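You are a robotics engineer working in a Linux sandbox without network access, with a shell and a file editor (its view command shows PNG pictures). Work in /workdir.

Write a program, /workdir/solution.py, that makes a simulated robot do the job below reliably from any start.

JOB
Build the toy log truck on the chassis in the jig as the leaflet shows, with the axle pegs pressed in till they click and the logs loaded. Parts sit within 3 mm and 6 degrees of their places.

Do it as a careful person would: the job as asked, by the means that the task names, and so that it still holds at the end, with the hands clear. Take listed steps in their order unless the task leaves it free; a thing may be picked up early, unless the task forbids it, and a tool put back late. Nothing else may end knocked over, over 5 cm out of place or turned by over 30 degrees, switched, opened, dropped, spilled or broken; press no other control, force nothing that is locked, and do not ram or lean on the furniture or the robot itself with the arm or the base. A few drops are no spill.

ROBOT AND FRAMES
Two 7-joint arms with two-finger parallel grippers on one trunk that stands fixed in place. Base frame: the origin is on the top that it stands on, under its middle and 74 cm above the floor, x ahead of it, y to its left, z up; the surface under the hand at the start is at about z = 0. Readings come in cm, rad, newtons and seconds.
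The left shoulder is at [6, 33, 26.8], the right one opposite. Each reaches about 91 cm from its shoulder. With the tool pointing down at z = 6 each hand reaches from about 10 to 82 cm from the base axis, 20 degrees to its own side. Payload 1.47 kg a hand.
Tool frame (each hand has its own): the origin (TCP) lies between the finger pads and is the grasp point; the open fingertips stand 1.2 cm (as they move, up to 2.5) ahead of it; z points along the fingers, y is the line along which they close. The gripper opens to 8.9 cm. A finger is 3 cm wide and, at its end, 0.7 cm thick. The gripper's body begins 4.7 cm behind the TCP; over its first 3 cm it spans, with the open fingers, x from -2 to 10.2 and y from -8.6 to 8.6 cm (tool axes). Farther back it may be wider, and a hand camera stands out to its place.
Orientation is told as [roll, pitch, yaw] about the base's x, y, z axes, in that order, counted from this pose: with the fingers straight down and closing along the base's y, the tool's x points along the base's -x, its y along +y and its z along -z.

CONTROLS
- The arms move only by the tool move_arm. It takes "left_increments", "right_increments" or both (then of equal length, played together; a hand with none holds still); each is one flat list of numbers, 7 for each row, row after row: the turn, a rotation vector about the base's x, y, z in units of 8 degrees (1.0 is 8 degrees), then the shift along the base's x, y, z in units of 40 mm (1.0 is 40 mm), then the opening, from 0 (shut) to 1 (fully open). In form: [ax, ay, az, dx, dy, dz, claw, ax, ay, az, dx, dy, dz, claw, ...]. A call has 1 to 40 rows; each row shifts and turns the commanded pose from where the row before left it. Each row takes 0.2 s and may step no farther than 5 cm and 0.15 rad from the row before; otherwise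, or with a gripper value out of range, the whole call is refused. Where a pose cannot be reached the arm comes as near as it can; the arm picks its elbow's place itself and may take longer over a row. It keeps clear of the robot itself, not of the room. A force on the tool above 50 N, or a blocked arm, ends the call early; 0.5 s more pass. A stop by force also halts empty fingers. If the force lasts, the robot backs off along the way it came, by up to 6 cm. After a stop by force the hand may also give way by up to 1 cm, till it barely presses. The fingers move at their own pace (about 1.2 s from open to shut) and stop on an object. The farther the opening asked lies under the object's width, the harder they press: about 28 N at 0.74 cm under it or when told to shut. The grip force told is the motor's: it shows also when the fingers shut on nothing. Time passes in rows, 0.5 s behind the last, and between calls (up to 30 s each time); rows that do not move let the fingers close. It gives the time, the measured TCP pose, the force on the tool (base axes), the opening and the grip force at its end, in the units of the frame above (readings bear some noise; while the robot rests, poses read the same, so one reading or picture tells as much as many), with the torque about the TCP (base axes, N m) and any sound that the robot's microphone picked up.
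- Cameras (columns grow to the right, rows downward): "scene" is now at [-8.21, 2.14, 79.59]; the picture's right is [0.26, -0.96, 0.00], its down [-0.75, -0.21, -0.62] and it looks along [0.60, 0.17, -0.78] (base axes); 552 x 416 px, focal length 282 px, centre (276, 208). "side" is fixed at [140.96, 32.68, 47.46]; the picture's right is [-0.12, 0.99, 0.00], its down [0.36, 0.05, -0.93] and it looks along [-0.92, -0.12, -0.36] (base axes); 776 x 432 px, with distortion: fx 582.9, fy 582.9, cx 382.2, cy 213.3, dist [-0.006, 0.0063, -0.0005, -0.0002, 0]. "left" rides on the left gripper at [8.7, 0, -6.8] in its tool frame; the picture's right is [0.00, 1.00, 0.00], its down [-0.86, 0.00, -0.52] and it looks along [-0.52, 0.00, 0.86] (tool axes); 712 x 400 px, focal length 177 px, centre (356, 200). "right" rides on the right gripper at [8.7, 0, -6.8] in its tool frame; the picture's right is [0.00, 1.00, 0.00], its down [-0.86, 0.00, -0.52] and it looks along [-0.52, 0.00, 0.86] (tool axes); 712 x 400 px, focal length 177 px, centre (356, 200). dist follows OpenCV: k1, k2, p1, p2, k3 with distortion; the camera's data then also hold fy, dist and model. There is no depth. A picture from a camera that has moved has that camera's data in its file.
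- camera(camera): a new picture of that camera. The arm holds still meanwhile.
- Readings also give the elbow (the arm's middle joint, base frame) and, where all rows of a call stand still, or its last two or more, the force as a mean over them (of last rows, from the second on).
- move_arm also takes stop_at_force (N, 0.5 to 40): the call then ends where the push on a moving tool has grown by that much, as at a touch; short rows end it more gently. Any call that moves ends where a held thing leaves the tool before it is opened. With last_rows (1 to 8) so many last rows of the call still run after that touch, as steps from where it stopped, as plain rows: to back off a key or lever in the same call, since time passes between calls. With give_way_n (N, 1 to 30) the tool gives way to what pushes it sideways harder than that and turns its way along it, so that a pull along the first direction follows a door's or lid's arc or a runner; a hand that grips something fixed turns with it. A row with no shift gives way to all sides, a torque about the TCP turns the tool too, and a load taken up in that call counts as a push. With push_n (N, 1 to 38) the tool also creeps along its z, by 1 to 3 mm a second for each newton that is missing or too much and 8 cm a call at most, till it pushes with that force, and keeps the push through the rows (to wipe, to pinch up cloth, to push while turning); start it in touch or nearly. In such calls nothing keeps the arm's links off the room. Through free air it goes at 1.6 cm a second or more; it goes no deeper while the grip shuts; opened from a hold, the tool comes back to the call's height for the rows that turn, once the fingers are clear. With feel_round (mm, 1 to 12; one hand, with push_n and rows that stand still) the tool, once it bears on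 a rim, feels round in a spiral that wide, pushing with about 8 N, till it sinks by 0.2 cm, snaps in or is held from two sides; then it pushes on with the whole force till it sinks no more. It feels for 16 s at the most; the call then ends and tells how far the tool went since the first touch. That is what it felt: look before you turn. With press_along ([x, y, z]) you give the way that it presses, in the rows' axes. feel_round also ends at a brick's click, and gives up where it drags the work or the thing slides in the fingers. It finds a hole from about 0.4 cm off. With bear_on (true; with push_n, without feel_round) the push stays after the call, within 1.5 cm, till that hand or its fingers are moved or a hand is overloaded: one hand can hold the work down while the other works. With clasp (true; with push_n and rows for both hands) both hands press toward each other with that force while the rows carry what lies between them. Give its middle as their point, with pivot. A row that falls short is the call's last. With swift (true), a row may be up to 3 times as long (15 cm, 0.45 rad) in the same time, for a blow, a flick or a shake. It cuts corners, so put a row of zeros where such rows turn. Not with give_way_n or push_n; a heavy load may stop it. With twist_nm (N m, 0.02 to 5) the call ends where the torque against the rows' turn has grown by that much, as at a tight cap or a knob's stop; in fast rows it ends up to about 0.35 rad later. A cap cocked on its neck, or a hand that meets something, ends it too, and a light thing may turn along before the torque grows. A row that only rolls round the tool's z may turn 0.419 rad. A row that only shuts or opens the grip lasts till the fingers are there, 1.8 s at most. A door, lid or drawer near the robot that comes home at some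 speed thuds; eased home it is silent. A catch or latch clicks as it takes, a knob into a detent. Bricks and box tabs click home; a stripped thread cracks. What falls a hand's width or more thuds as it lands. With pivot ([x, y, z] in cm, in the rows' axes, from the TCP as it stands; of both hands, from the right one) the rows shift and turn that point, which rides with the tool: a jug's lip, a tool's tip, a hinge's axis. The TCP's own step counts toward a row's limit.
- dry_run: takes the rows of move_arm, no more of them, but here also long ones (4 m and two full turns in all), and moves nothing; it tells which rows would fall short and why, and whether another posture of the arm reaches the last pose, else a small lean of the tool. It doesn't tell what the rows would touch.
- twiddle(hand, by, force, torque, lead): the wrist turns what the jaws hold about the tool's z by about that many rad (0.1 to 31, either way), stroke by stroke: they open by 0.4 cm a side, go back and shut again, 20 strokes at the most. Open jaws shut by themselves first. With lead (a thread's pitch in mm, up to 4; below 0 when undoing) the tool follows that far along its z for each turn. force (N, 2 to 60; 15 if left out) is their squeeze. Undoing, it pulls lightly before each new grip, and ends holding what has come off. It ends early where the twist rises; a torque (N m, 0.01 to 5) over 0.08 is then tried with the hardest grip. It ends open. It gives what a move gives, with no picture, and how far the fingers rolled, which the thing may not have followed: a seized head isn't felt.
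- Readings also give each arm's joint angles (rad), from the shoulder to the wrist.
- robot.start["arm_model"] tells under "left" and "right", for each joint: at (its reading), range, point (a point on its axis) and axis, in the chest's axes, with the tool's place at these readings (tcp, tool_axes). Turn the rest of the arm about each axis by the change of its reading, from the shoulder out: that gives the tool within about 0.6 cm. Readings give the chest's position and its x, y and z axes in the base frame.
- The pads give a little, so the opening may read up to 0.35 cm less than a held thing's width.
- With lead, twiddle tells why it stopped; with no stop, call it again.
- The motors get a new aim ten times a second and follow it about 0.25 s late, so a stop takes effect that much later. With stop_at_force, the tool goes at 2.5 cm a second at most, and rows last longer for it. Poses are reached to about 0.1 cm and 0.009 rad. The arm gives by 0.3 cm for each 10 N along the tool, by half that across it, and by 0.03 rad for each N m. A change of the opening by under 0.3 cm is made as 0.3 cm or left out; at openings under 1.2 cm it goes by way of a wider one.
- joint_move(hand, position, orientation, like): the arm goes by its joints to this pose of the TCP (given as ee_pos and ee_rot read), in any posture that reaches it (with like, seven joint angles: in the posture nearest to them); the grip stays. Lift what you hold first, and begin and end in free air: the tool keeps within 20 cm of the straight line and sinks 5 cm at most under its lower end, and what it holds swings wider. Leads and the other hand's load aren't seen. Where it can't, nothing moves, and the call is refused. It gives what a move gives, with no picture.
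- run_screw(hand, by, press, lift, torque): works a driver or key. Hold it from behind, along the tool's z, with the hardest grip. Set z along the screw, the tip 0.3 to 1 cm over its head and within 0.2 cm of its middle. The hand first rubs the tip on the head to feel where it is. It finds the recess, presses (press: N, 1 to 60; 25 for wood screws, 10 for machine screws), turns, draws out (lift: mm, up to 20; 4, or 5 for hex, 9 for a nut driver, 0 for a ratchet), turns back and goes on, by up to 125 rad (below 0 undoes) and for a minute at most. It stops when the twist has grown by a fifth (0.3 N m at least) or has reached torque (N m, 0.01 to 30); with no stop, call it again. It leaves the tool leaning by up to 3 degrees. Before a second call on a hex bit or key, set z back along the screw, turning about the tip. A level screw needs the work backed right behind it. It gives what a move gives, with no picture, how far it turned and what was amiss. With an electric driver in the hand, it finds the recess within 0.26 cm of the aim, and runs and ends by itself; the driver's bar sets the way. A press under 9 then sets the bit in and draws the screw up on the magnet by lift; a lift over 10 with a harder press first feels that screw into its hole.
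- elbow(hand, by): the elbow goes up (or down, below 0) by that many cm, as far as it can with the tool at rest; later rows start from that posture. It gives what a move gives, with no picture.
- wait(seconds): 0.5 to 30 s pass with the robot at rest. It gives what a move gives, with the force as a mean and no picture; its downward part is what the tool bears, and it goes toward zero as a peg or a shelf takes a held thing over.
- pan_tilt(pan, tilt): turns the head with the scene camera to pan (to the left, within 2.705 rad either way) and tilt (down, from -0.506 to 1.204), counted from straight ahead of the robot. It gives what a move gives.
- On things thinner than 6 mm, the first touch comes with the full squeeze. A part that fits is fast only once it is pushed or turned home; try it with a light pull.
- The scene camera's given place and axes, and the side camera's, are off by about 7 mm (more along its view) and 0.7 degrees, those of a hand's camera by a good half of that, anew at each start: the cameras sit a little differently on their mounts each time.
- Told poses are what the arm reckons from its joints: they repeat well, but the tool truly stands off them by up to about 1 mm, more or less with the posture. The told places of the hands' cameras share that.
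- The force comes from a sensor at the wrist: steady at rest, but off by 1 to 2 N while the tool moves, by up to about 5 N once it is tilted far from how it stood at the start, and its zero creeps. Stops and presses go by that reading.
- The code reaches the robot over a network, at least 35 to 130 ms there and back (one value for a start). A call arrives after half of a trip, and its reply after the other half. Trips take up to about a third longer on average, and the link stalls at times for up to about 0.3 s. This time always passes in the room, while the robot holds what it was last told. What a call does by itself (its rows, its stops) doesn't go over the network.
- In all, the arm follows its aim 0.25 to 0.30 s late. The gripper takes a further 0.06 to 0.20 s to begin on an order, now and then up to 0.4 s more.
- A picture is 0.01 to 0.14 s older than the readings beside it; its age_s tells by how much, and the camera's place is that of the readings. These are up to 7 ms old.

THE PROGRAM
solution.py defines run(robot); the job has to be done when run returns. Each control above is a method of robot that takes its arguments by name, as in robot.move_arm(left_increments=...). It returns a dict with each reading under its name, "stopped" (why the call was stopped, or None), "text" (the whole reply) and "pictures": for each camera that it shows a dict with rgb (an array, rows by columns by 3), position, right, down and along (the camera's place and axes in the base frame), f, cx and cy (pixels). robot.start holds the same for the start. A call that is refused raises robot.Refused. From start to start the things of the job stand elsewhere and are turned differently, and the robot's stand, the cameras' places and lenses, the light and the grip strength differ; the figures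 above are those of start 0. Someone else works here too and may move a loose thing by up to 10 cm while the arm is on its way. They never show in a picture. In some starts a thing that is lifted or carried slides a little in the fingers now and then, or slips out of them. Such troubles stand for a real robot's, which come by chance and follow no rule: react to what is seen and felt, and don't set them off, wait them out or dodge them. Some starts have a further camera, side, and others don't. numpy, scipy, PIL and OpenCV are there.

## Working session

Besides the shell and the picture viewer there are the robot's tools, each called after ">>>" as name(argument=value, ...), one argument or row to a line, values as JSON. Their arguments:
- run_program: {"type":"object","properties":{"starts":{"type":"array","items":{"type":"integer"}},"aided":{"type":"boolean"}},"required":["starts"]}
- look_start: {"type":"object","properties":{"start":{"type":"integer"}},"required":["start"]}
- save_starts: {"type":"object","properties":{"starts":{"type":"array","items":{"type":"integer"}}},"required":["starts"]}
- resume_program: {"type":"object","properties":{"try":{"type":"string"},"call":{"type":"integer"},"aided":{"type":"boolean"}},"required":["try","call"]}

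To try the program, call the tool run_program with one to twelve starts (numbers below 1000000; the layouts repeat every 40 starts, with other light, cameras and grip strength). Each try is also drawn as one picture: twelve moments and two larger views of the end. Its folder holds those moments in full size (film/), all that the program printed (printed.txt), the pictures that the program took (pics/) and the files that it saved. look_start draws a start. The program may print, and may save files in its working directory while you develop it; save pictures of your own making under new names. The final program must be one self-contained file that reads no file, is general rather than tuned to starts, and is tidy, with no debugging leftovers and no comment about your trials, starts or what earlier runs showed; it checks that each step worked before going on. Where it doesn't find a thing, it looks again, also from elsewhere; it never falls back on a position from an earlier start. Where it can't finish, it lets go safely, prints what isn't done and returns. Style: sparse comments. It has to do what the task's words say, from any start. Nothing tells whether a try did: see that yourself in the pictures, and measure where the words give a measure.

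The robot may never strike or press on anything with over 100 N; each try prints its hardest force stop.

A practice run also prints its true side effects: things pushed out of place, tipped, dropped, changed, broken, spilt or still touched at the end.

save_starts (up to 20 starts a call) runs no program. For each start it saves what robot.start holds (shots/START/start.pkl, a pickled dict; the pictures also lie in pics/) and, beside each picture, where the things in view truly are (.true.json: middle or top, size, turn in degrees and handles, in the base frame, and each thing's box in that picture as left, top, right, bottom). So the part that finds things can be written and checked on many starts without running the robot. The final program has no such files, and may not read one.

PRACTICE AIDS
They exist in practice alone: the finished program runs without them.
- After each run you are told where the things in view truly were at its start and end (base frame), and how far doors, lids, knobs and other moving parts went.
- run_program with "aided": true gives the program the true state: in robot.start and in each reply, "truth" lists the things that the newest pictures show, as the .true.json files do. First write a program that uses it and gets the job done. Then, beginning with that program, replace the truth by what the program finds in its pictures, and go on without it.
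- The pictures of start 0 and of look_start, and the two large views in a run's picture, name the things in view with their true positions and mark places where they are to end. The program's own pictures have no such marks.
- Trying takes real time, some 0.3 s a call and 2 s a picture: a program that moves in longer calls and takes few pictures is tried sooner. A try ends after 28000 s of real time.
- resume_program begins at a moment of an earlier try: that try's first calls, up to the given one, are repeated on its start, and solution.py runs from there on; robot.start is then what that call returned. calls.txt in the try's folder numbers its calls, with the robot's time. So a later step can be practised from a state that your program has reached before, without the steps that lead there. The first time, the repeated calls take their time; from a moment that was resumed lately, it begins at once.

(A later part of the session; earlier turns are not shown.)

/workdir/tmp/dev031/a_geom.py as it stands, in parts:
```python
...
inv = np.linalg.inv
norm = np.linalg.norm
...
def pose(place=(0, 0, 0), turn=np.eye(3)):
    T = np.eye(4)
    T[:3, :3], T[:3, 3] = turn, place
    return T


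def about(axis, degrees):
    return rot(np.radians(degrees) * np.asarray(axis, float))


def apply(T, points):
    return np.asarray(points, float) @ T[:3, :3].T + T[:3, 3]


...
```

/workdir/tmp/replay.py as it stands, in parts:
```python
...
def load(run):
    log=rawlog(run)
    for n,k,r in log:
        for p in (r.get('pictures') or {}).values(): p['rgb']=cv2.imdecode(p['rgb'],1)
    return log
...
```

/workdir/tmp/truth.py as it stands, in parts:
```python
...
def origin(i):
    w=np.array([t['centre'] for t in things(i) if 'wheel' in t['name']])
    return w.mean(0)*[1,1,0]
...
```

>>> run_program(
  starts=[10005,10029,10020,10036,10014,10003],
  aided=true,
)

```text
start 10005: the program ran to its end; ended at 1083 s after 722 calls; force stops 0; side effects: none; picture: runs/038_start10005/film.png
truly, at the start (base frame, cm): log truck cab middle [84.6, 20.5, 4.1], turned -77.0 degrees; walnut truck wheel middle [66.8, 15.9, 3.9], turned 45.0 degrees; walnut truck wheel middle [41.3, 41.3, 3.9], turned 45.0 degrees; walnut truck wheel middle [61.1, 10.2, 3.9], turned 45.0 degrees; walnut truck wheel middle [35.7, 35.7, 3.9], turned 45.0 degrees; red stake middle [72.1, 10.6, 4.3], turned 135.0 degrees; red stake middle [68.2, 6.7, 4.3], turned 135.0 degrees; red stake middle [76.0, 6.7, 4.3], turned 135.0 degrees; red stake middle [72.1, 2.8, 4.3], turned 135.0 degrees; oak toy log middle [31.2, 41.7, 2.5], turned 135.0 degrees; oak toy log middle [27.3, 45.6, 2.5], turned 135.0 degrees; oak toy log middle [39.3, 54.0, 2.5], turned 135.0 degrees; headed axle peg middle [74.9, 24.1, 3.2], turned -136.0 degrees; headed axle peg middle [49.6, 49.4, 3.2], turned -135.0 degrees; headed axle peg middle [71.3, 20.6, 3.2], turned -136.0 degrees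; headed axle peg middle [46.1, 45.9, 3.2], turned -135.0 degrees
truly, at the end (base frame, cm): log truck cab middle [84.6, 20.5, 4.0], turned -76.0 degrees; walnut truck wheel middle [61.9, 30.1, 3.9], turned -120.0 degrees; walnut truck wheel middle [55.4, 36.6, 3.9], turned -135.0 degrees; walnut truck wheel middle [53.0, 21.0, 3.9], turned 46.0 degrees; walnut truck wheel middle [45.1, 28.9, 3.7], turned -21.0 degrees; red stake middle [72.1, 10.6, 4.3], turned 135.0 degrees; red stake middle [68.2, 6.7, 4.3], turned 135.0 degrees; red stake middle [76.0, 6.7, 4.3], turned 135.0 degrees; red stake middle [72.1, 2.8, 4.3], turned 135.0 degrees; oak toy log middle [31.2, 41.7, 2.5], turned 135.0 degrees; oak toy log middle [27.3, 45.6, 2.5], turned 135.0 degrees; oak toy log middle [39.3, 54.0, 2.5], turned 135.0 degrees; headed axle peg middle [61.7, 30.5, 3.9], turned -136.0 degrees; headed axle peg middle [49.6, 49.4, 3.2], turned -135.0 degrees; headed axle peg middle [52.7, 21.3, 3.9], turned -134.0 degrees; headed axle peg middle [44.9, 29.1, 3.4], turned -67.0 degrees
Setback: the peg does not sit as it should
Setback: the peg does not sit as it should
Setback: the wheel does not sit as it should
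Setback: the peg does not sit as it should
Setback: the peg could not be taken where it lay
Setback: the peg could not be taken where it lay
Setback: the peg could not be taken where it lay
Setback: the peg could not be taken where it lay
Setback: the peg could not be taken where it lay
Setback: the peg could not be taken where it lay
Not in place: 1 x wheel, 2 x peg

start 10029: the program ran to its end; ended at 864 s after 609 calls; force stops 0; side effects: none; picture: runs/038_start10029/film.png
truly, at the start (base frame, cm): log truck cab middle [62.6, -2.4, 4.3], turned 8.0 degrees; walnut truck wheel middle [66.8, 15.9, 3.9], turned 45.0 degrees; walnut truck wheel middle [41.3, 41.3, 3.9], turned 45.0 degrees; walnut truck wheel middle [61.1, 10.2, 3.9], turned 45.0 degrees; walnut truck wheel middle [35.7, 35.7, 3.9], turned 45.0 degrees; red stake middle [72.1, 10.6, 4.3], turned 135.0 degrees; red stake middle [68.2, 6.7, 4.3], turned 135.0 degrees; red stake middle [76.0, 6.7, 4.3], turned 135.0 degrees; red stake middle [72.1, 2.8, 4.3], turned 135.0 degrees; oak toy log middle [31.2, 41.7, 2.5], turned 135.0 degrees; oak toy log middle [27.3, 45.6, 2.5], turned 135.0 degrees; oak toy log middle [39.3, 54.0, 2.5], turned 135.0 degrees; headed axle peg middle [74.9, 24.1, 3.2], turned -136.0 degrees; headed axle peg middle [49.6, 49.4, 3.2], turned -135.0 degrees; headed axle peg middle [71.3, 20.6, 3.2], turned -136.0 degrees; headed axle peg middle [46.1, 45.9, 3.2], turned -135.0 degrees
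truly, at the end (base frame, cm): log truck cab middle [62.6, -2.4, 4.3], turned 8.0 degrees; walnut truck wheel middle [62.0, 30.1, 3.9], turned -136.0 degrees; walnut truck wheel middle [55.6, 36.5, 3.9], turned -153.0 degrees; walnut truck wheel middle [52.9, 21.1, 3.9], turned 40.0 degrees; walnut truck wheel middle [46.5, 27.5, 3.9], turned 44.0 degrees; red stake middle [72.1, 10.6, 4.3], turned 135.0 degrees; red stake middle [68.2, 6.7, 4.3], turned 135.0 degrees; red stake middle [76.0, 6.7, 4.3], turned 135.0 degrees; red stake middle [72.1, 2.8, 4.3], turned 135.0 degrees; oak toy log middle [31.2, 41.7, 2.5], turned 135.0 degrees; oak toy log middle [27.3, 45.6, 2.5], turned 135.0 degrees; oak toy log middle [39.3, 54.0, 2.5], turned 135.0 degrees; headed axle peg middle [46.8, 27.2, 3.9], turned -134.0 degrees; headed axle peg middle [55.9, 36.2, 3.9], turned -134.0 degrees; headed axle peg middle [52.6, 21.4, 3.9], turned -136.0 degrees; headed axle peg middle [61.7, 30.3, 3.9], turned -134.0 degrees
Setback: the peg does not sit as it should
Setback: the peg does not sit as it should
The truck is built.

start 10020: the program ran to its end; ended at 699 s after 471 calls; force stops 0; side effects: none; picture: runs/038_start10020/film.png
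truly, at the start (base frame, cm): log truck cab middle [82.9, 18.4, 3.5], turned -147.0 degrees; walnut truck wheel middle [59.7, 15.9, 3.9], turned 45.0 degrees; walnut truck wheel middle [34.3, 41.3, 3.9], turned 45.0 degrees; walnut truck wheel middle [54.1, 10.2, 3.9], turned 45.0 degrees; walnut truck wheel middle [28.6, 35.7, 3.9], turned 45.0 degrees; red stake middle [65.1, 10.6, 4.3], turned 135.0 degrees; red stake middle [61.2, 6.7, 4.3], turned 135.0 degrees; red stake middle [68.9, 6.7, 4.3], turned 135.0 degrees; red stake middle [65.1, 2.8, 4.3], turned 135.0 degrees; oak toy log middle [24.1, 41.7, 2.5], turned 135.0 degrees; oak toy log middle [20.2, 45.6, 2.5], turned 135.0 degrees; oak toy log middle [32.2, 54.0, 2.5], turned 135.0 degrees; headed axle peg middle [67.8, 24.1, 3.2], turned -136.0 degrees; headed axle peg middle [42.5, 49.4, 3.2], turned -135.0 degrees; headed axle peg middle [64.2, 20.6, 3.2], turned -136.0 degrees; headed axle peg middle [39.0, 45.9, 3.2], turned -135.0 degrees
truly, at the end (base frame, cm): log truck cab middle [82.9, 18.4, 3.5], turned -146.0 degrees; walnut truck wheel middle [54.9, 30.1, 3.9], turned -131.0 degrees; walnut truck wheel middle [48.4, 36.5, 3.9], turned -135.0 degrees; walnut truck wheel middle [45.9, 21.0, 3.9], turned 46.0 degrees; walnut truck wheel middle [38.0, 28.9, 3.7], turned 3.0 degrees; red stake middle [65.1, 10.6, 4.3], turned 135.0 degrees; red stake middle [61.2, 6.7, 4.3], turned 135.0 degrees; red stake middle [68.9, 6.7, 4.3], turned 135.0 degrees; red stake middle [65.1, 2.8, 4.3], turned 135.0 degrees; oak toy log middle [24.1, 41.7, 2.5], turned 135.0 degrees; oak toy log middle [20.2, 45.6, 2.5], turned 135.0 degrees; oak toy log middle [32.2, 54.0, 2.5], turned 135.0 degrees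; headed axle peg middle [54.6, 30.4, 3.9], turned -136.0 degrees; headed axle peg middle [42.5, 49.4, 3.2], turned -134.0 degrees; headed axle peg middle [45.6, 21.3, 3.9], turned -135.0 degrees; headed axle peg middle [37.9, 29.0, 3.4], turned -58.0 degrees
Setback: the peg does not sit as it should
Setback: the hand was stopped on its way
Setback: the hand was stopped on its way
Setback: the hand was stopped on its way
Setback: the hand was stopped on its way
Setback: the hand was stopped on its way
Setback: the hand was stopped on its way
Setback: the hand was stopped on its way
Not in place: 1 x wheel, 2 x peg

start 10036: the program ran to its end; ended at 606 s after 416 calls; force stops 0; side effects: none; picture: runs/038_start10036/film.png
truly, at the start (base frame, cm): log truck cab middle [63.7, 3.0, 4.3], turned 62.0 degrees; walnut truck wheel middle [59.7, -12.4, 3.9], turned 45.0 degrees; walnut truck wheel middle [34.3, 13.0, 3.9], turned 45.0 degrees; walnut truck wheel middle [54.0, -18.1, 3.9], turned 45.0 degrees; walnut truck wheel middle [28.6, 7.4, 3.9], turned 45.0 degrees; red stake middle [65.1, -17.7, 4.3], turned 135.0 degrees; red stake middle [61.2, -21.6, 4.3], turned 135.0 degrees; red stake middle [68.9, -21.6, 4.3], turned 135.0 degrees; red stake middle [65.0, -25.5, 4.3], turned 135.0 degrees; oak toy log middle [24.1, 13.4, 2.5], turned 135.0 degrees; oak toy log middle [20.2, 17.3, 2.5], turned 135.0 degrees; oak toy log middle [32.2, 25.8, 2.5], turned 135.0 degrees; headed axle peg middle [67.8, -4.2, 3.2], turned -136.0 degrees; headed axle peg middle [42.5, 21.1, 3.2], turned -135.0 degrees; headed axle peg middle [64.2, -7.7, 3.2], turned -136.0 degrees; headed axle peg middle [39.0, 17.6, 3.2], turned -135.0 degrees
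truly, at the end (base frame, cm): log truck cab middle [43.6, -19.2, 4.3], turned -45.0 degrees; walnut truck wheel middle [54.9, 1.8, 3.9], turned 42.0 degrees; walnut truck wheel middle [48.4, 8.3, 3.9], turned -135.0 degrees; walnut truck wheel middle [45.9, -7.3, 3.9], turned 45.0 degrees; walnut truck wheel middle [38.2, 0.4, 3.7], turned -13.0 degrees; red stake middle [65.0, -17.7, 4.3], turned 135.0 degrees; red stake middle [61.2, -21.6, 4.3], turned 135.0 degrees; red stake middle [68.9, -21.6, 4.3], turned 135.0 degrees; red stake middle [65.0, -25.5, 4.3], turned 135.0 degrees; oak toy log middle [24.1, 13.4, 2.5], turned 135.0 degrees; oak toy log middle [20.2, 17.3, 2.5], turned 135.0 degrees; oak toy log middle [32.2, 25.8, 2.5], turned 135.0 degrees; headed axle peg middle [54.6, 2.1, 3.9], turned -137.0 degrees; headed axle peg middle [42.5, 21.2, 3.2], turned -133.0 degrees; headed axle peg middle [45.6, -7.0, 3.9], turned -134.0 degrees; headed axle peg middle [37.9, 0.7, 3.3], turned -65.0 degrees
Setback: the peg does not sit as it should
Setback: the peg could not be taken where it lay
Setback: the peg could not be taken where it lay
Setback: the peg could not be taken where it lay
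Setback: the peg could not be taken where it lay
Setback: the peg could not be taken where it lay
Setback: the peg could not be taken where it lay
Not in place: 1 x wheel, 2 x peg

start 10014: the program ran to its end; ended at 934 s after 636 calls; force stops 0; side effects: none; picture: runs/038_start10014/film.png
truly, at the start (base frame, cm): log truck cab middle [51.9, -3.9, 4.3], turned 156.0 degrees; walnut truck wheel middle [59.7, -5.3, 3.9], turned 45.0 degrees; walnut truck wheel middle [34.2, 20.1, 3.9], turned 45.0 degrees; walnut truck wheel middle [54.0, -11.0, 3.9], turned 45.0 degrees; walnut truck wheel middle [28.6, 14.5, 3.9], turned 45.0 degrees; red stake middle [65.1, -10.6, 4.3], turned 135.0 degrees; red stake middle [61.2, -14.5, 4.3], turned 135.0 degrees; red stake middle [68.9, -14.5, 4.3], turned 135.0 degrees; red stake middle [65.1, -18.4, 4.3], turned 135.0 degrees; oak toy log middle [24.1, 20.5, 2.5], turned 135.0 degrees; oak toy log middle [20.2, 24.3, 2.5], turned 135.0 degrees; oak toy log middle [32.2, 32.8, 2.5], turned 135.0 degrees; headed axle peg middle [67.8, 2.9, 3.2], turned -136.0 degrees; headed axle peg middle [42.5, 28.2, 3.2], turned -135.0 degrees; headed axle peg middle [64.2, -0.6, 3.2], turned -136.0 degrees; headed axle peg middle [39.0, 24.7, 3.2], turned -135.0 degrees
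truly, at the end (base frame, cm): log truck cab middle [44.1, -12.4, 4.3], turned -45.0 degrees; walnut truck wheel middle [54.9, 8.8, 3.9], turned -135.0 degrees; walnut truck wheel middle [48.5, 15.3, 3.9], turned -137.0 degrees; walnut truck wheel middle [45.8, -0.1, 3.9], turned 42.0 degrees; walnut truck wheel middle [39.4, 6.3, 3.9], turned -136.0 degrees; red stake middle [65.0, -10.6, 4.3], turned 135.0 degrees; red stake middle [61.2, -14.5, 4.3], turned 135.0 degrees; red stake middle [68.9, -14.5, 4.3], turned 135.0 degrees; red stake middle [65.0, -18.4, 4.3], turned 135.0 degrees; oak toy log middle [24.1, 20.5, 2.5], turned 135.0 degrees; oak toy log middle [20.2, 24.4, 2.5], turned 135.0 degrees; oak toy log middle [32.2, 32.8, 2.5], turned 135.0 degrees; headed axle peg middle [48.8, 15.0, 3.9], turned 46.0 degrees; headed axle peg middle [39.7, 6.0, 3.9], turned -137.0 degrees; headed axle peg middle [45.5, 0.1, 3.9], turned -136.0 degrees; headed axle peg middle [54.6, 9.1, 3.9], turned 45.0 degrees
Setback: the wheel slipped out of the fingers
Setback: the peg does not sit as it should
Setback: the peg did not click
Setback: the peg could not be put in from where it lay
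The truck is built.

start 10003: the program ran to its end; ended at 1252 s after 752 calls; force stops 0; side effects: none; picture: runs/038_start10003/film.png
truly, at the start (base frame, cm): log truck cab middle [84.2, 15.4, 4.3], turned -51.0 degrees; walnut truck wheel middle [66.8, 15.9, 3.9], turned 45.0 degrees; walnut truck wheel middle [41.3, 41.3, 3.9], turned 45.0 degrees; walnut truck wheel middle [61.1, 10.2, 3.9], turned 45.0 degrees; walnut truck wheel middle [35.7, 35.7, 3.9], turned 45.0 degrees; red stake middle [72.1, 10.6, 4.3], turned 135.0 degrees; red stake middle [68.2, 6.7, 4.3], turned 135.0 degrees; red stake middle [76.0, 6.7, 4.3], turned 135.0 degrees; red stake middle [72.1, 2.8, 4.3], turned 135.0 degrees; oak toy log middle [31.2, 41.7, 2.5], turned 135.0 degrees; oak toy log middle [27.3, 45.6, 2.5], turned 135.0 degrees; oak toy log middle [39.3, 54.0, 2.5], turned 135.0 degrees; headed axle peg middle [74.9, 24.1, 3.2], turned -136.0 degrees; headed axle peg middle [49.6, 49.4, 3.2], turned -135.0 degrees; headed axle peg middle [71.3, 20.6, 3.2], turned -136.0 degrees; headed axle peg middle [46.1, 45.9, 3.2], turned -135.0 degrees
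truly, at the end (base frame, cm): log truck cab middle [84.2, 15.4, 4.3], turned -51.0 degrees; walnut truck wheel middle [61.9, 30.1, 3.9], turned -133.0 degrees; walnut truck wheel middle [55.5, 36.6, 3.9], turned -135.0 degrees; walnut truck wheel middle [53.0, 21.0, 3.9], turned 45.0 degrees; walnut truck wheel middle [43.3, 17.4, 3.9], turned 44.0 degrees; red stake middle [72.1, 10.6, 4.3], turned 135.0 degrees; red stake middle [68.2, 6.7, 4.3], turned 135.0 degrees; red stake middle [76.0, 6.7, 4.3], turned 135.0 degrees; red stake middle [72.1, 2.8, 4.3], turned 135.0 degrees; oak toy log middle [31.2, 41.7, 2.5], turned 135.0 degrees; oak toy log middle [27.3, 45.6, 2.5], turned 135.0 degrees; oak toy log middle [39.3, 54.0, 2.5], turned 135.0 degrees; headed axle peg middle [61.6, 30.4, 3.9], turned 47.0 degrees; headed axle peg middle [49.6, 49.4, 3.2], turned -134.0 degrees; headed axle peg middle [52.7, 21.3, 3.9], turned -135.0 degrees; headed axle peg middle [43.3, 17.5, 3.9], turned 42.0 degrees
Setback: the peg does not sit as it should
Setback: the peg does not sit as it should
Setback: the peg does not sit as it should
Setback: the peg did not stay where it was put
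Setback: the peg did not stay where it was put
Setback: the peg could not be taken where it lay
Setback: the peg could not be taken where it lay
Setback: the peg could not be taken where it lay
Setback: the peg could not be taken where it lay
Not in place: 1 x wheel, 2 x peg
```

```bash
cd /workdir && for s in 10005 10020 10036 10003; do echo "== $s"; grep -E "MODE|SLID|SETBACK|STOP|insert (peg|wheel)|worked|pressed|found|TAKE peg|done peg|stock peg.* 0\.[0-4]" runs/038_start$s/notes.txt | sed -n '/MODE/,$p' | sed 's/ jig \[.*//; s/  */ /g; s/ w [0-9.]*$//; s/ px.*lean/ lean/; s/ st 0.*cost/ cost/' | cut -c1-120 | head -44; done
```

```text
== 10005
[104 154s] TEXT MODE ('B', 0.5, 10)
[110 162s] insert peg [ 0.01 -1.93 0.21] [-0.3 -0.2 0. ] 1.92 F [ 0.3 -7.2 -0.8]
[115 168s] insert peg [-0. -1.95 0.35] [-0.1 -0. -0.1] 1.94 F [-0.3 -6.9 -1.3]
[121 176s] insert peg [-0. -1.14 0.1 ] [-0.1 0.3 -0.3] 1.14 F [-0.1 -7.4 0.1]
[124 178s] worked peg [-0.01 -1.11 0.3 ] [-0.2 0.3 -0.2] 1.10 F [ 1. -6.6 -0.7]
[129 182s] worked peg [ 0.02 -0.97 0.41] [-0.3 0.3 -0.2] 0.96 F [ 0.5 -7.6 0.3]
[134 187s] worked peg [ 0. -0.88 -0.02] [-0.3 0.2 -0.2] 0.88 F [-0.8 -7.1 2.3]
[139 191s] worked peg [ 0.17 -0.85 0.12] [-0.1 0.2 -0.1] 0.85 F [-0.9 -6.7 2.8]
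[144 195s] worked peg [-0.18 -0.83 0.1 ] [-0.3 0.3 -0.2] 0.82 F [-0.6 -6.9 2.9]
[149 200s] worked peg [-0.03 -0.74 0.08] [-0.3 0.2 -0.1] 0.74 F [-0.2 -7.4 1.8]
[160 211s] SETBACK the peg does not sit as it should 0.00
[191 262s] found <0.04 0.04 -0.04 t117 y-120> peg [-6.2 -8.08 2.5 ] [ 96.1 80. -47.7] 0.87
[191 262s] TAKE peg [-6.2 -8.08 2.5 ] lean 1 roll 0 cost 6.6 w 1.46 room 1.6
[203 284s] insert peg [-0.04 -0.41 0.17] [-0.7 0. -0.4] 0.38 F [-0.1 -6.4 -1. ]
[207 288s] worked peg [-0.02 -0.43 0.17] [-0.2 -0. 0. ] 0.43 F [-0.9 -7.1 -0.7]
[211 293s] worked peg [-0.07 -0.42 0.4 ] [-0.3 -0.1 -0.1] 0.41 F [ 0.2 -7.6 -1.1]
[215 296s] worked peg [-0.07 -0.37 -0.07] [-0.2 -0. -0. ] 0.36 F [ 0.4 -6.7 -1.6]
[219 300s] worked peg [ 0.11 -0.32 0.1 ] [-0.4 -0.2 -0.1] 0.31 F [ 0. -6.1 -0.8]
[223 303s] worked peg [-0.18 -0.31 0.04] [-0.4 -0.2 -0. ] 0.29 F [-0.8 -5.8 -0.5]
[227 306s] worked peg [-0.02 -0.26 0.03] [-0.4 -0.1 -0.1] 0.25 F [ 0. -5.9 -1. ]
[238 320s] SETBACK the peg does not sit as it should 0.00
[277 382s] found <-0.00 0.04 -0.03 t170 y-76> wheel [-6.59 -6.35 2.54] [-161.3 57.6 5.4] 0.72
[291 405s] found <0.05 0.09 -0.06 t99 y-90> peg [-6.23 -7.18 3.88] [ 95.3 38.7 -38.7] 0.90
[291 405s] TAKE peg [-6.23 -7.18 3.88] lean -10 roll -0 cost 2.3 w 1.46 room 1.6
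[310 437s] TAKE peg [-15.38 -1.23 2.18] lean 5 roll -0 cost 2.5 w 1.46 room 1.6
[365 540s] insert wheel [0.03 0.01 0.45] [-0.1 -0.1 0.3] 0.46 F [0.2 0.8 7.1]
[371 546s] insert wheel [-0.01 -0.09 0.3 ] [ 0.5 0.3 -0.1] 0.28 F [-1.4 1.4 7.7]
[377 552s] insert wheel [ 0. -0.03 0.29] [-0.3 0.1 0. ] 0.30 F [-0.2 1.2 3.4]
[386 560s] insert wheel [-0.04 -0.02 0.28] [-0.1 -0.3 -0.1] 0.28 F [-0.1 0.4 6.8]
[392 566s] insert wheel [-0.01 -0.18 0.28] [ 0.2 0.2 -0.1] 0.28 F [-0.9 2.5 7.7]
[397 572s] insert wheel [0.07 0.09 0.34] [ 0.3 0.2 -0.1] 0.33 F [-0.4 0.9 3.5]
[403 578s] insert wheel [ 0.01 -0.09 0.51] [ 0.1 -0.1 -0.1] 0.50 F [-0.1 1.3 3.5]
[411 585s] insert wheel [-0.01 -0.03 0.3 ] [-0.1 -0.1 0.6] 0.30 F [-1.2 2.3 7.6]
[419 593s] insert wheel [0.1 0.08 0.26] [ 0.3 -0.1 -0.1] 0.25 F [-0.5 0.6 7.7]
[430 604s] SETBACK the wheel does not sit as it should 0.00
[459 653s] found <-0.01 0.00 -0.02 t95 y-1> wheel [-6.09 -4.55 4.33] [84.7 1.9 -2.7] 0.88
[473 673s] insert wheel [ 0.05 -0.04 -0.01] [-0. 0.1 -0.2] -0.01 F [-1.6 1.6 4.1]
[477 676s] TAKE peg [-15.04 11.58 2.14] lean 5 roll 0 cost 3.1 w 1.46 room 1.6
[496 704s] insert peg [-0.05 -0.04 0.16] [-0.9 0.2 -0.5] 0.01 F [-2.3 -6.8 0.1]
[513 722s] pressed peg [-0. 0.1 0.02] [-0.7 -0.2 -0.3] 1.00 F [-1.7 -8.5 0.5]
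[517 726s] TAKE peg [ 11.5 -19. 3.21] lean 15 roll 0 cost 2.4 w 1.46 room 1.6
[523 734s] TEXT MODE ('B', 0, 0)
[535 748s] insert peg [-0.03 -0.02 0.21] [-0.9 -0.4 -0.4] -0.00 F [ 0.8 -9. -0.2]
[553 767s] pressed peg [ 0. 0.2 -0.01] [-0.8 -0.4 -0. ] 1.00 F [ 1.2 -9.5 0.1]
== 10020
[97 163s] TEXT MODE ('A', 0.5, 6)
[100 167s] SLID <0.01 0.08 -0.06 t97 y-149> peg [ 0.01 -0.02 -0.37] [ 6.8 -0. -0.1] 0.96
[111 179s] insert peg [-0.01 -0.08 0.13] [-0.5 -0.4 -0.4] 0.07 F [-0.4 -7.8 -0.7]
[129 198s] pressed peg [-0.01 0.19 0.01] [-1. -0.1 -0.1] 1.00 F [ -0.6 -10.1 1.7]
[133 202s] TAKE peg [ 11.5 -19. 3.21] lean 0 roll 0 cost 1.5 w 1.46 room 1.6
[139 210s] TEXT MODE ('B', 0.45, 8)
[147 221s] insert peg [ 0.03 -0.75 0.19] [-0.6 -0.1 -0.4] 0.74 F [ 0.7 -7.8 0.2]
[153 226s] worked peg [-0. -0.47 0.21] [ 0. -0.2 -0.1] 0.47 F [ 1.2 -7.3 0.7]
[160 232s] worked peg [ 0.01 -0.03 0.33] [-0. -0.1 -0.1] 0.03 F [ 1.7 -7.6 -0.6]
[177 251s] pressed peg [ 0.01 0.18 -0.02] [-0. 0. -0.3] 1.00 F [ 0.1 -9.2 0. ]
[181 254s] TAKE peg [ 6.5 19. 3.21] lean 0 roll 0 cost 1.8 w 1.46 room 1.6
[186 262s] TEXT MODE ('B', 0.5, 10)
[193 271s] insert peg [-0.05 1.15 0.03] [0.8 0.5 0.3] 1.14 F [0.1 7.8 1.2]
[197 275s] worked peg [-0.08 1.11 0.12] [0.1 0.2 0.1] 1.11 F [-0.1 8.8 1.2]
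[202 279s] worked peg [-0.07 0.97 0.24] [0.2 0.3 0.3] 0.97 F [1.1 9.2 1.3]
[209 285s] worked peg [-0.02 0.3 -0.24] [0.2 0.3 0.1] 0.30 F [ 0.9 7.4 -1.1]
[213 289s] worked peg [ 0.08 0.21 -0.09] [0.2 0.2 0.2] 0.20 F [ 0.5 7. -1. ]
[224 301s] SETBACK the peg does not sit as it should 0.00
[267 370s] found <0.02 -0.03 0.12 t144 y-42> wheel [-6.21 6.63 3.63] [-116.5 -92.8 -30. ] 0.81
[281 394s] found <0.44 0.02 0.99 t140 y-103> peg [-6.11 7.7 2.79] [-30.5 73.2 66.8] 0.52
[288 405s] found <0.45 0.35 1.45 t140 y-103> peg [-6.41 7.52 2.07] [-63.4 65.5 53.8] 0.08
[295 415s] found 0.00
[302 435s] found <-6.77 -1.67 1.61 t89 y-181> peg [13.38 -1.27 2.2 ] [-74. 76.5 66.1] 0.39
[310 447s] found <-6.78 -8.90 1.78 t89 y-181> peg [13.37 3.71 1.92] [ 72.4 89.5 -70.5] 0.35
[318 458s] found <0.06 0.28 -0.33 t140 y-103> peg [-6.32 7.07 2.82] [-135.8 66.4 24. ] 0.54
[332 483s] found <3.34 19.09 1.55 t89 y-181> peg [ 2.86 -24.25 2.46] [ 88.6 33.5 -63.5] 0.06
[339 493s] found <3.93 19.25 1.38 t89 y-181> peg [ 3.06 -24.41 2.68] [ 65.3 58.6 -35.3] 0.04
[347 503s] found <-6.60 26.96 1.64 t89 y-181> peg [ 12.83 -32.08 1.99] [109.1 14.3 -36.3] 0.02
[364 535s] found <22.46 13.52 1.38 t90 y-180> peg [-28.84 -18.43 1.75] [ 72.5 141.3 -61.1] 0.26
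[372 546s] found <3.72 19.38 1.77 t89 y-181> peg [ 2.75 -24.58 1.97] [ 96.4 41.2 -42.6] 0.06
[380 557s] found 0.00
[395 581s] found <-6.94 -8.49 2.27 t89 y-181> peg [13.44 5.53 1.91] [-72.6 43.2 58.6] 0.36
[402 592s] found <-6.95 -8.46 2.34 t89 y-181> peg [13.49 5.52 1.73] [-78.1 41.4 50.2] 0.38
[410 603s] found <-6.73 0.32 1.83 t89 y-181> peg [13.34 -3.25 2.14] [-75.9 57.6 56.4] 0.30
[432 644s] found 0.00
[439 654s] found <0.06 0.23 -0.35 t140 y-103> peg [-6.29 7.18 2.87] [-144.1 -12.9 -1.3] 0.46
[454 675s] found 0.00
[457 685s] REFUSED joint_move it found no way there; nothing moved
[460 688s] SETBACK the hand was stopped on its way 0.00
[463 691s] SETBACK the hand was stopped on its way 0.00
[466 694s] SETBACK the hand was stopped on its way 0.00
[467 695s] SETBACK the hand was stopped on its way 0.00
[468 696s] SETBACK the hand was stopped on its way 0.00
[469 697s] SETBACK the hand was stopped on its way 0.00
== 10036
[133 191s] TEXT MODE ('B', 0.5, 10)
[140 199s] insert peg [-0.06 -1.92 0.24] [-0.5 -0.5 0.3] 1.91 F [-0.6 -8.1 -1.1]
[147 207s] insert peg [ 0.01 -1.92 0.38] [-0.3 -0.1 0.2] 1.91 F [ 0.2 -9.3 -0.9]
[154 215s] insert peg [ 0.01 -1.2 0.08] [-0.7 -0.1 -0.3] 1.19 F [-0.9 -7.7 -0.2]
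[158 219s] worked peg [ 0.01 -1.17 0.27] [-0.7 0. -0.2] 1.16 F [-0.2 -9.5 -0.5]
[162 222s] worked peg [ 0. -1.12 0.37] [-0.7 0. -0.3] 1.11 F [ 0.5 -9.3 -0.4]
[167 227s] worked peg [ 0.01 -1.06 -0.02] [-0.7 0. -0.2] 1.05 F [ 0. -8.9 1.4]
[171 230s] worked peg [ 0.21 -1.03 0.09] [-0.6 0. -0.2] 1.02 F [ 0.3 -7.5 0.4]
[176 234s] worked peg [-0.18 -0.99 0.15] [-0.8 0. -0.2] 0.97 F [-0.2 -9.8 0.4]
[180 238s] worked peg [ 0.03 -0.97 0.1 ] [-0.5 -0.1 -0.2] 0.96 F [ 0.4 -8.2 1. ]
[201 259s] pressed peg [-0.03 0.17 0.06] [-1. 0.1 0.1] 1.00 F [ -1.1 -12.2 4.5]
[205 263s] TAKE peg [ 11.5 -19. 3.21] lean 15 roll 0 cost 2.9 w 1.46 room 1.6
[211 272s] TEXT MODE ('B', 0, 0)
[228 288s] insert peg [ 0.03 -0.09 0.24] [-0.6 -0.1 -0.2] 0.07 F [-0.3 -8. -1. ]
[245 307s] pressed peg [0.02 0.22 0.05] [-0.4 -0.3 -0.1] 1.00 F [ 1.8 -10.5 -0.7]
[249 311s] TAKE peg [ 6.5 19. 3.21] lean 0 roll 0 cost 1.3 w 1.46 room 1.6
[255 320s] TEXT MODE ('B', 0.4, 8)
[262 329s] insert peg [0. 1.04 0.06] [ 0.6 0.1 -0.3] 1.03 F [-1.1 6.7 2.1]
[266 333s] worked peg [0.02 1.01 0.07] [ 0.7 -0.3 0.3] 0.99 F [0.6 6.4 2.7]
[271 337s] worked peg [-0. 0.92 0.23] [ 0.8 -0.2 0.2] 0.91 F [-0.1 6.8 0.9]
[279 344s] worked peg [ 0.02 0.28 -0.25] [ 1. -0.2 0.2] 0.27 F [-0.1 7.1 -0.8]
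[290 354s] SETBACK the peg does not sit as it should 0.00
[330 415s] found <0.03 -0.06 -0.09 t138 y-58> wheel [-6.19 6.34 3.72] [-127.3 58.2 22.6] 0.87
[345 438s] found <0.04 -0.07 -0.20 t134 y-110> peg [-6.22 7.62 2.65] [-74.4 125.9 56.6] 0.91
[345 438s] SETBACK the peg could not be taken where it lay 0.00
[359 470s] SETBACK the peg could not be taken where it lay 0.00
[374 504s] SETBACK the peg could not be taken where it lay 0.00
[386 533s] SETBACK the peg could not be taken where it lay 0.00
[400 566s] SETBACK the peg could not be taken where it lay 0.00
[415 598s] SETBACK the peg could not be taken where it lay 0.00
== 10003
[98 166s] TEXT MODE ('A', 0.5, 6)
[101 170s] SLID <-0.01 0.01 -0.17 t96 y-151> peg [-0.02 -0.02 -0.37] [ 7.3 -0. 0.2] 0.95
[112 183s] insert peg [-0.01 -0.06 0.14] [-0.6 -0.1 -0.3] 0.04 F [-1.3 -5.3 -0.7]
[130 203s] pressed peg [-0.01 0.22 -0.02] [-0.6 -0.1 -0.2] 1.00 F [ 0.1 -8.3 1.1]
[134 207s] TAKE peg [ 11.5 -19. 3.21] lean 15 roll 0 cost 2.4 w 1.46 room 1.6
[140 217s] TEXT MODE ('B', 0.45, 8)
[148 227s] insert peg [-0.03 -1.87 0.15] [-0.4 -0.3 -0.4] 1.87 F [ 0.9 -7.4 -0.5]
[155 235s] insert peg [-0.04 -1.85 0.31] [-0.5 -0. -0.4] 1.84 F [ 0.5 -8.8 -0.9]
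[160 242s] insert peg [-0.04 -1.79 0.13] [-0.3 -0.4 0.3] 1.79 F [ 1.6 -6.8 -0.4]
[168 251s] insert peg [ 0.08 -1.74 0.26] [-0.6 -0. -0.4] 1.73 F [ 0.7 -7.5 -0.4]
[175 260s] insert peg [-0.14 -1.72 0.06] [-0.7 -0.2 -0.6] 1.70 F [ 0.9 -6.8 -0.4]
[181 267s] insert peg [ 0.05 -1.63 0.15] [-0.2 -0. -0.2] 1.62 F [ 1.4 -7.2 -0.8]
[192 277s] worked peg [ 0.06 -0.01 0.17] [-0.1 -0. -0.2] 0.01 F [ 0.6 -2.1 0.5]
[203 289s] SETBACK the peg does not sit as it should 0.00
[241 350s] found <-0.05 0.01 -0.13 t108 y-143> wheel [ 6.76 -4.75 4.37] [72.9 -3.5 5.7] 0.81
[256 376s] found <0.01 0.05 -0.11 t180 y-104> peg [ 6.78 -7.83 2.6 ] [179.8 -5.5 -0.4] 0.73
[256 376s] TAKE peg [ 6.78 -7.83 2.6 ] lean 60 roll -0 cost 14.7 w 0.67 room 1.6
[292 444s] insert wheel [ 0.04 -0.04 -0.07] [0.2 0.2 0.2] -0.07 F [-1.5 1.8 4.8]
[296 447s] TAKE peg [-15.11 1.68 2.14] lean -5 roll -0 cost 3.6 w 1.46 room 1.6
[316 481s] insert peg [ 0.01 -0.07 0.15] [-0.5 -0.1 -0.3] 0.05 F [ 1.2 -6.7 0.4]
[334 505s] pressed peg [0.03 0.11 0.02] [-0.6 -0.2 -0.6] 1.00 F [ 1.2 -9.7 0.6]
[338 509s] TAKE peg [ 6.5 19. 3.21] lean 0 roll 0 cost 1.8 w 1.46 room 1.6
[344 520s] TEXT MODE ('B', 0.5, 10)
[360 538s] insert peg [ 0.02 -0.06 0.14] [ 0.1 0.2 -0.2] -0.06 F [-0.1 2.3 1.1]
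[371 551s] SETBACK the peg does not sit as it should 0.00
[400 602s] found <-0.03 -0.11 -0.12 t180 y-102> peg [-6.27 7.68 2.59] [-106.2 144.1 0.7] 0.82
[400 602s] TAKE peg [-6.27 7.68 2.59] lean 59 roll 0 cost 22.3 w 0.67 room 1.6
[422 654s] TAKE peg [10.6 11.53 2.17] lean -6 roll -0 cost 2.2 w 1.46 room 1.6
[435 672s] insert peg [-0.02 1.84 0.04] [0.5 0.2 0.3] 1.82 F [-0.3 9.9 -0.6]
[437 674s] SLID <-0.07 -0.00 -0.04 t95 y-5> peg [-0. 0.02 0.02] [-3.8 -0. 0. ] 0.99
[444 682s] insert peg [0.01 0.51 0.07] [0.8 0.3 0.3] 0.48 F [-0.8 8.8 1.6]
[448 686s] worked peg [-0.03 0.5 0.04] [ 0.2 0.1 -0. ] 0.49 F [-0.6 9.2 0.2]
[453 691s] worked peg [-0.04 0.46 0.19] [0.4 0.2 0. ] 0.45 F [-0. 10.2 0.1]
[458 696s] worked peg [-0.04 0.4 -0.28] [0.4 0.2 0. ] 0.38 F [-0.5 10.3 -0.6]
[463 700s] worked peg [ 0.13 0.4 -0.11] [ 0.5 0.3 -0.1] 0.38 F [-1.6 9.8 -0.3]
[467 704s] worked peg [-0.16 0.34 -0.08] [ 0.2 0.2 -0. ] 0.33 F [-0.4 8.3 0. ]
[472 708s] worked peg [-0.04 0.28 -0.08] [ 0.2 0.2 -0. ] 0.27 F [-0.4 8.4 -0.6]
[482 719s] SETBACK the peg does not sit as it should 0.00
[518 779s] found <-0.05 -0.00 -0.01 t134 y-64> wheel [-6.18 6.21 3.74] [ -36. -152.4 -65.2] 0.80
[533 804s] found <-0.04 -0.00 -0.29 t130 y-36> peg [-6.08 7.8 2.88] [-84.9 102.4 52.6] 0.77
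[533 804s] TAKE peg [-6.08 7.8 2.88] lean -0 roll 34 cost 20.6 w 4.5 room 0.6
[552 847s] SETBACK the peg did not stay where it was put 0.00
[589 908s] found <-0.08 0.04 -0.22 t90 y1> wheel [-16.14 11.6 4.05] [-80.7 48.2 50.2] 0.86
[604 932s] found <-0.01 -0.00 -0.26 t90 y1> peg [-16.23 12.51 3.97] [-67.6 73.4 73.9] 0.90
```

```bash
cd /workdir && cat tmp/calls.py; cat > tmp/pw.py <<'EOF'
"""peg/wheel truth along a run: pw.py RUN A B"""
import sys,pickle,re;sys.path.insert(0,'/workdir/tmp')
from fake import *
np.set_printoptions(precision=2,suppress=True,linewidth=200)
run,a,b=sys.argv[1],int(sys.argv[2]),int(sys.argv[3])
f=open(f'/workdir/runs/{run}/log.pkl','rb');L=[]
while len(L)<=b:
    try: L.append(pickle.load(f))
    except EOFError: break
i=int(run.split('start')[1])%40;J=pose(truth.origin(i)+4*truth.U,about(Z,45))
last=None
for n in range(a,len(L)):
    name,k,r=L[n]
    if 'left_ee_pos' not in r: continue
    p=apply(inv(J),r['left_ee_pos']);F=np.array(r['left_force'])@J[:3,:3]
    s=f"{n} {name[:4]} {p} F{F.round(1)} w{r['left_width']:.2f}"
    if r.get('truth') and r.get('pictures'):
        for t in r['truth']:
            c=apply(inv(J),t['centre']) if 'centre' in t else None
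            if c is not None and norm((c-p)[:2])<7.5 and abs(c[1])<14 and c[1]*p[1]>0 and abs(c[0]-p[0])<4 and ('peg' in t['name'] or 'wheel' in t['name']): s+=f" | {t['name'][-5:]} {c} t{t['tilt']}"
    print(s)
EOF
python3 tmp/pw.py 038_start10003 425 484
```

```text
"""python3 tmp/calls.py RUN A B: readings of some calls, in the jig's frame"""
exec(open('/workdir/tmp/replay.py').read())
import re
np.set_printoptions(precision=2,suppress=True,linewidth=200)
def jig_of(run):
    l=[l for l in open(f'/workdir/runs/{run}/notes.txt') if 'JIG' in l][0];p=eval(re.search(r'JIG (\[.*?\])',l)[1]);return pose(p,about(Z,45))
def told(r): return pose(r['left_ee_pos'],Rotation.from_euler('xyz',r['left_ee_rot']).as_matrix()@DOWN)
if __name__=='__main__' and len(sys.argv)>3:
    run=sys.argv[1];log=rawlog(run);J=jig_of(run)
    for a,b in zip(sys.argv[2::2],sys.argv[3::2]):
      for i in range(int(a),int(b)+1):
        n,k,r=log[i]
        if 'left_ee_pos' not in r: print(i,n);continue
        T=inv(J)@told(r);rows=np.reshape(k.get('left_increments',[]),(-1,7))
        print(i,n[:4],len(rows),T[:3,3],'z',T[:3,2],'F',(np.array(r['left_force'])@J[:3,:3]).round(1),'M',np.array(r['left_wrist_torque'])@J[:3,:3],'w',r['left_width'],r['left_grasp_force'],'ask',rows[-1:,6]*8.88,(r['stopped'] or '')[:30],r.get('heard') or '')
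def show(run,calls,mark,half=45,s=4):
    "crops of the hand pictures of some calls round a place (jig frame)"
    import re
    log=rawlog(run);J=jig_of(run);l=[l for l in open(f'/workdir/runs/{run}/notes.txt') if 'JIG' in l][0];cam=NOM.copy();cam[:3,3]=[float(x) for x in re.search(r'cam \[(.*?)\]',l)[1].split()];ims=[];T=None
    for i,(n,k,r) in enumerate(log):
        if 'left_ee_pos' in r and n!='camera': T=told(r)
        if i in calls and n=='camera':
            p=r['pictures']['left'];p={**p,'rgb':cv2.imdecode(p['rgb'],1)};v=View(p);v.eye=inv(J)@T@cam;c=v.project(np.array(mark,float))[0].round().astype(int)
            c=np.clip(c,half,v.size-half);ims.append(draw(v,[],(*(c-half),*(c+half)),s,1))
    sheet(ims,len(ims))
426 move [10.06 12.02  4.41] F[-0.1  1.  -0.1] w3.12
427 move [10.06 12.02  4.42] F[-0.3  1.   0.1] w1.47
428 move [-6.22 12.14  7.47] F[-0.1  0.7  0.1] w1.47
429 move [-6.18 12.17  6.03] F[-0.5  0.9  0.4] w1.47
431 move [-6.18  9.94  6.16] F[-0.7  0.8 -0.2] w1.47
432 move [-6.19  9.6   6.15] F[-0.2  0.9 -0.2] w1.44
433 move [-6.14  9.55  6.13] F[-1.1  5.1  0.2] w1.44
434 move [-6.13  9.53  6.13] F[-0.6  6.4 -1.2] w1.44
435 move [-6.15  9.51  6.13] F[-0.3  9.9 -0.6] w1.44
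436 move [-6.08 12.35  6.24] F[-0.4  1.1 -0.4] w1.44
438 move [-6.06 12.12  7.74] F[-0.2  1.2 -0.3] w1.44
439 move [-6.17 12.12  6.12] F[-0.6  1.1  0. ] w1.44
441 move [-6.13  9.81  6.28] F[-0.1  1.1  0.3] w1.44
442 move [-6.14  7.97  6.23] F[-0.6  1.8 -0.4] w1.44
443 move [-6.15  7.95  6.28] F[-0.2  5.2  0.1] w1.44
444 move [-6.14  7.93  6.2 ] F[-0.8  8.8  1.6] w1.44
445 move [-6.11  8.17  6.51] F[-0.2  1.1 -0.1] w1.44
446 move [-6.18  7.98  6.33] F[-0.4  2.9  0.3] w1.44
447 move [-6.2   7.96  6.34] F[0.4 7.6 0.3] w1.44
448 move [-6.18  7.95  6.28] F[-0.6  9.2  0.2] w1.44
449 move [-6.15  8.14  6.63] F[-0.4  1.4 -0.1] w1.44
450 move [-6.16  7.95  6.6 ] F[-0.2  3.2  0.1] w1.44
451 move [-6.19  7.94  6.46] F[0.1 5.7 0.8] w1.44
452 move [-6.18  7.93  6.45] F[-0.8  7.7  0.4] w1.44
453 move [-6.18  7.91  6.44] F[ 0.  10.2  0.1] w1.44
454 move [-6.14  8.13  6.11] F[-0.6  1.   0.1] w1.44
455 move [-6.16  7.93  6.09] F[0.2 3.5 1. ] w1.44
456 move [-6.15  7.93  6.09] F[-1.3  6.1  0.3] w1.44
457 move [-6.15  7.91  6.07] F[-1.1  7.7  0.3] w1.44
458 move [-6.19  7.84  5.97] F[-0.5 10.3 -0.6] w1.44
459 move [-6.02  8.03  6.37] F[-0.8  1.  -0.1] w1.44
460 move [-6.04  7.88  6.16] F[-1.3  3.8  0.7] w1.44
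461 move [-6.02  7.88  6.16] F[-1.8  5.4  0.5] w1.44
462 move [-6.03  7.86  6.19] F[-1.5  6.4 -0.4] w1.44
463 move [-6.01  7.84  6.14] F[-1.6  9.8 -0.3] w1.44
464 move [-6.31  8.06  6.31] F[0.  1.1 0.2] w1.44
465 move [-6.33  7.83  6.27] F[-0.2  1.3  0. ] w1.44
466 move [-6.3   7.79  6.15] F[-0.8  6.2  0.5] w1.44
467 move [-6.31  7.79  6.16] F[-0.4  8.3  0. ] w1.44
468 move [-6.16  8.    6.33] F[0.  1.3 0.2] w1.44
469 move [-6.13  7.82  6.29] F[0.8 3.9 0.5] w1.44
470 move [-6.16  7.75  6.12] F[0.  4.7 0.4] w1.44
471 move [-6.18  7.74  6.16] F[ 0.6  6.3 -0.8] w1.44
472 move [-6.19  7.73  6.16] F[-0.4  8.4 -0.6] w1.44
473 move [-6.19  7.77  6.21] F[-0.1  2.  -0.6] w1.44
474 move [-6.19  7.76  6.22] F[-0.2  1.3  0.1] w2.27
475 move [-6.23  7.78 11.23] F[-0.4  0.9  0.1] w2.27
477 move [-7.68  7.3  13.68] F[-0.3  1.   0.2] w8.88
479 move [-2.72 18.88 13.69] F[-0.3  1.6 -0.2] w8.88
481 move [-13.62   6.36  13.72] F[-0.1  0.8  0.3] w8.88
483 move [-13.62   6.45  16.78] F[ 0.2  0.9 -0.1] w8.88
484 move [-13.62   6.46  16.74] F[ 0.   0.8 -0.1] w8.88
```

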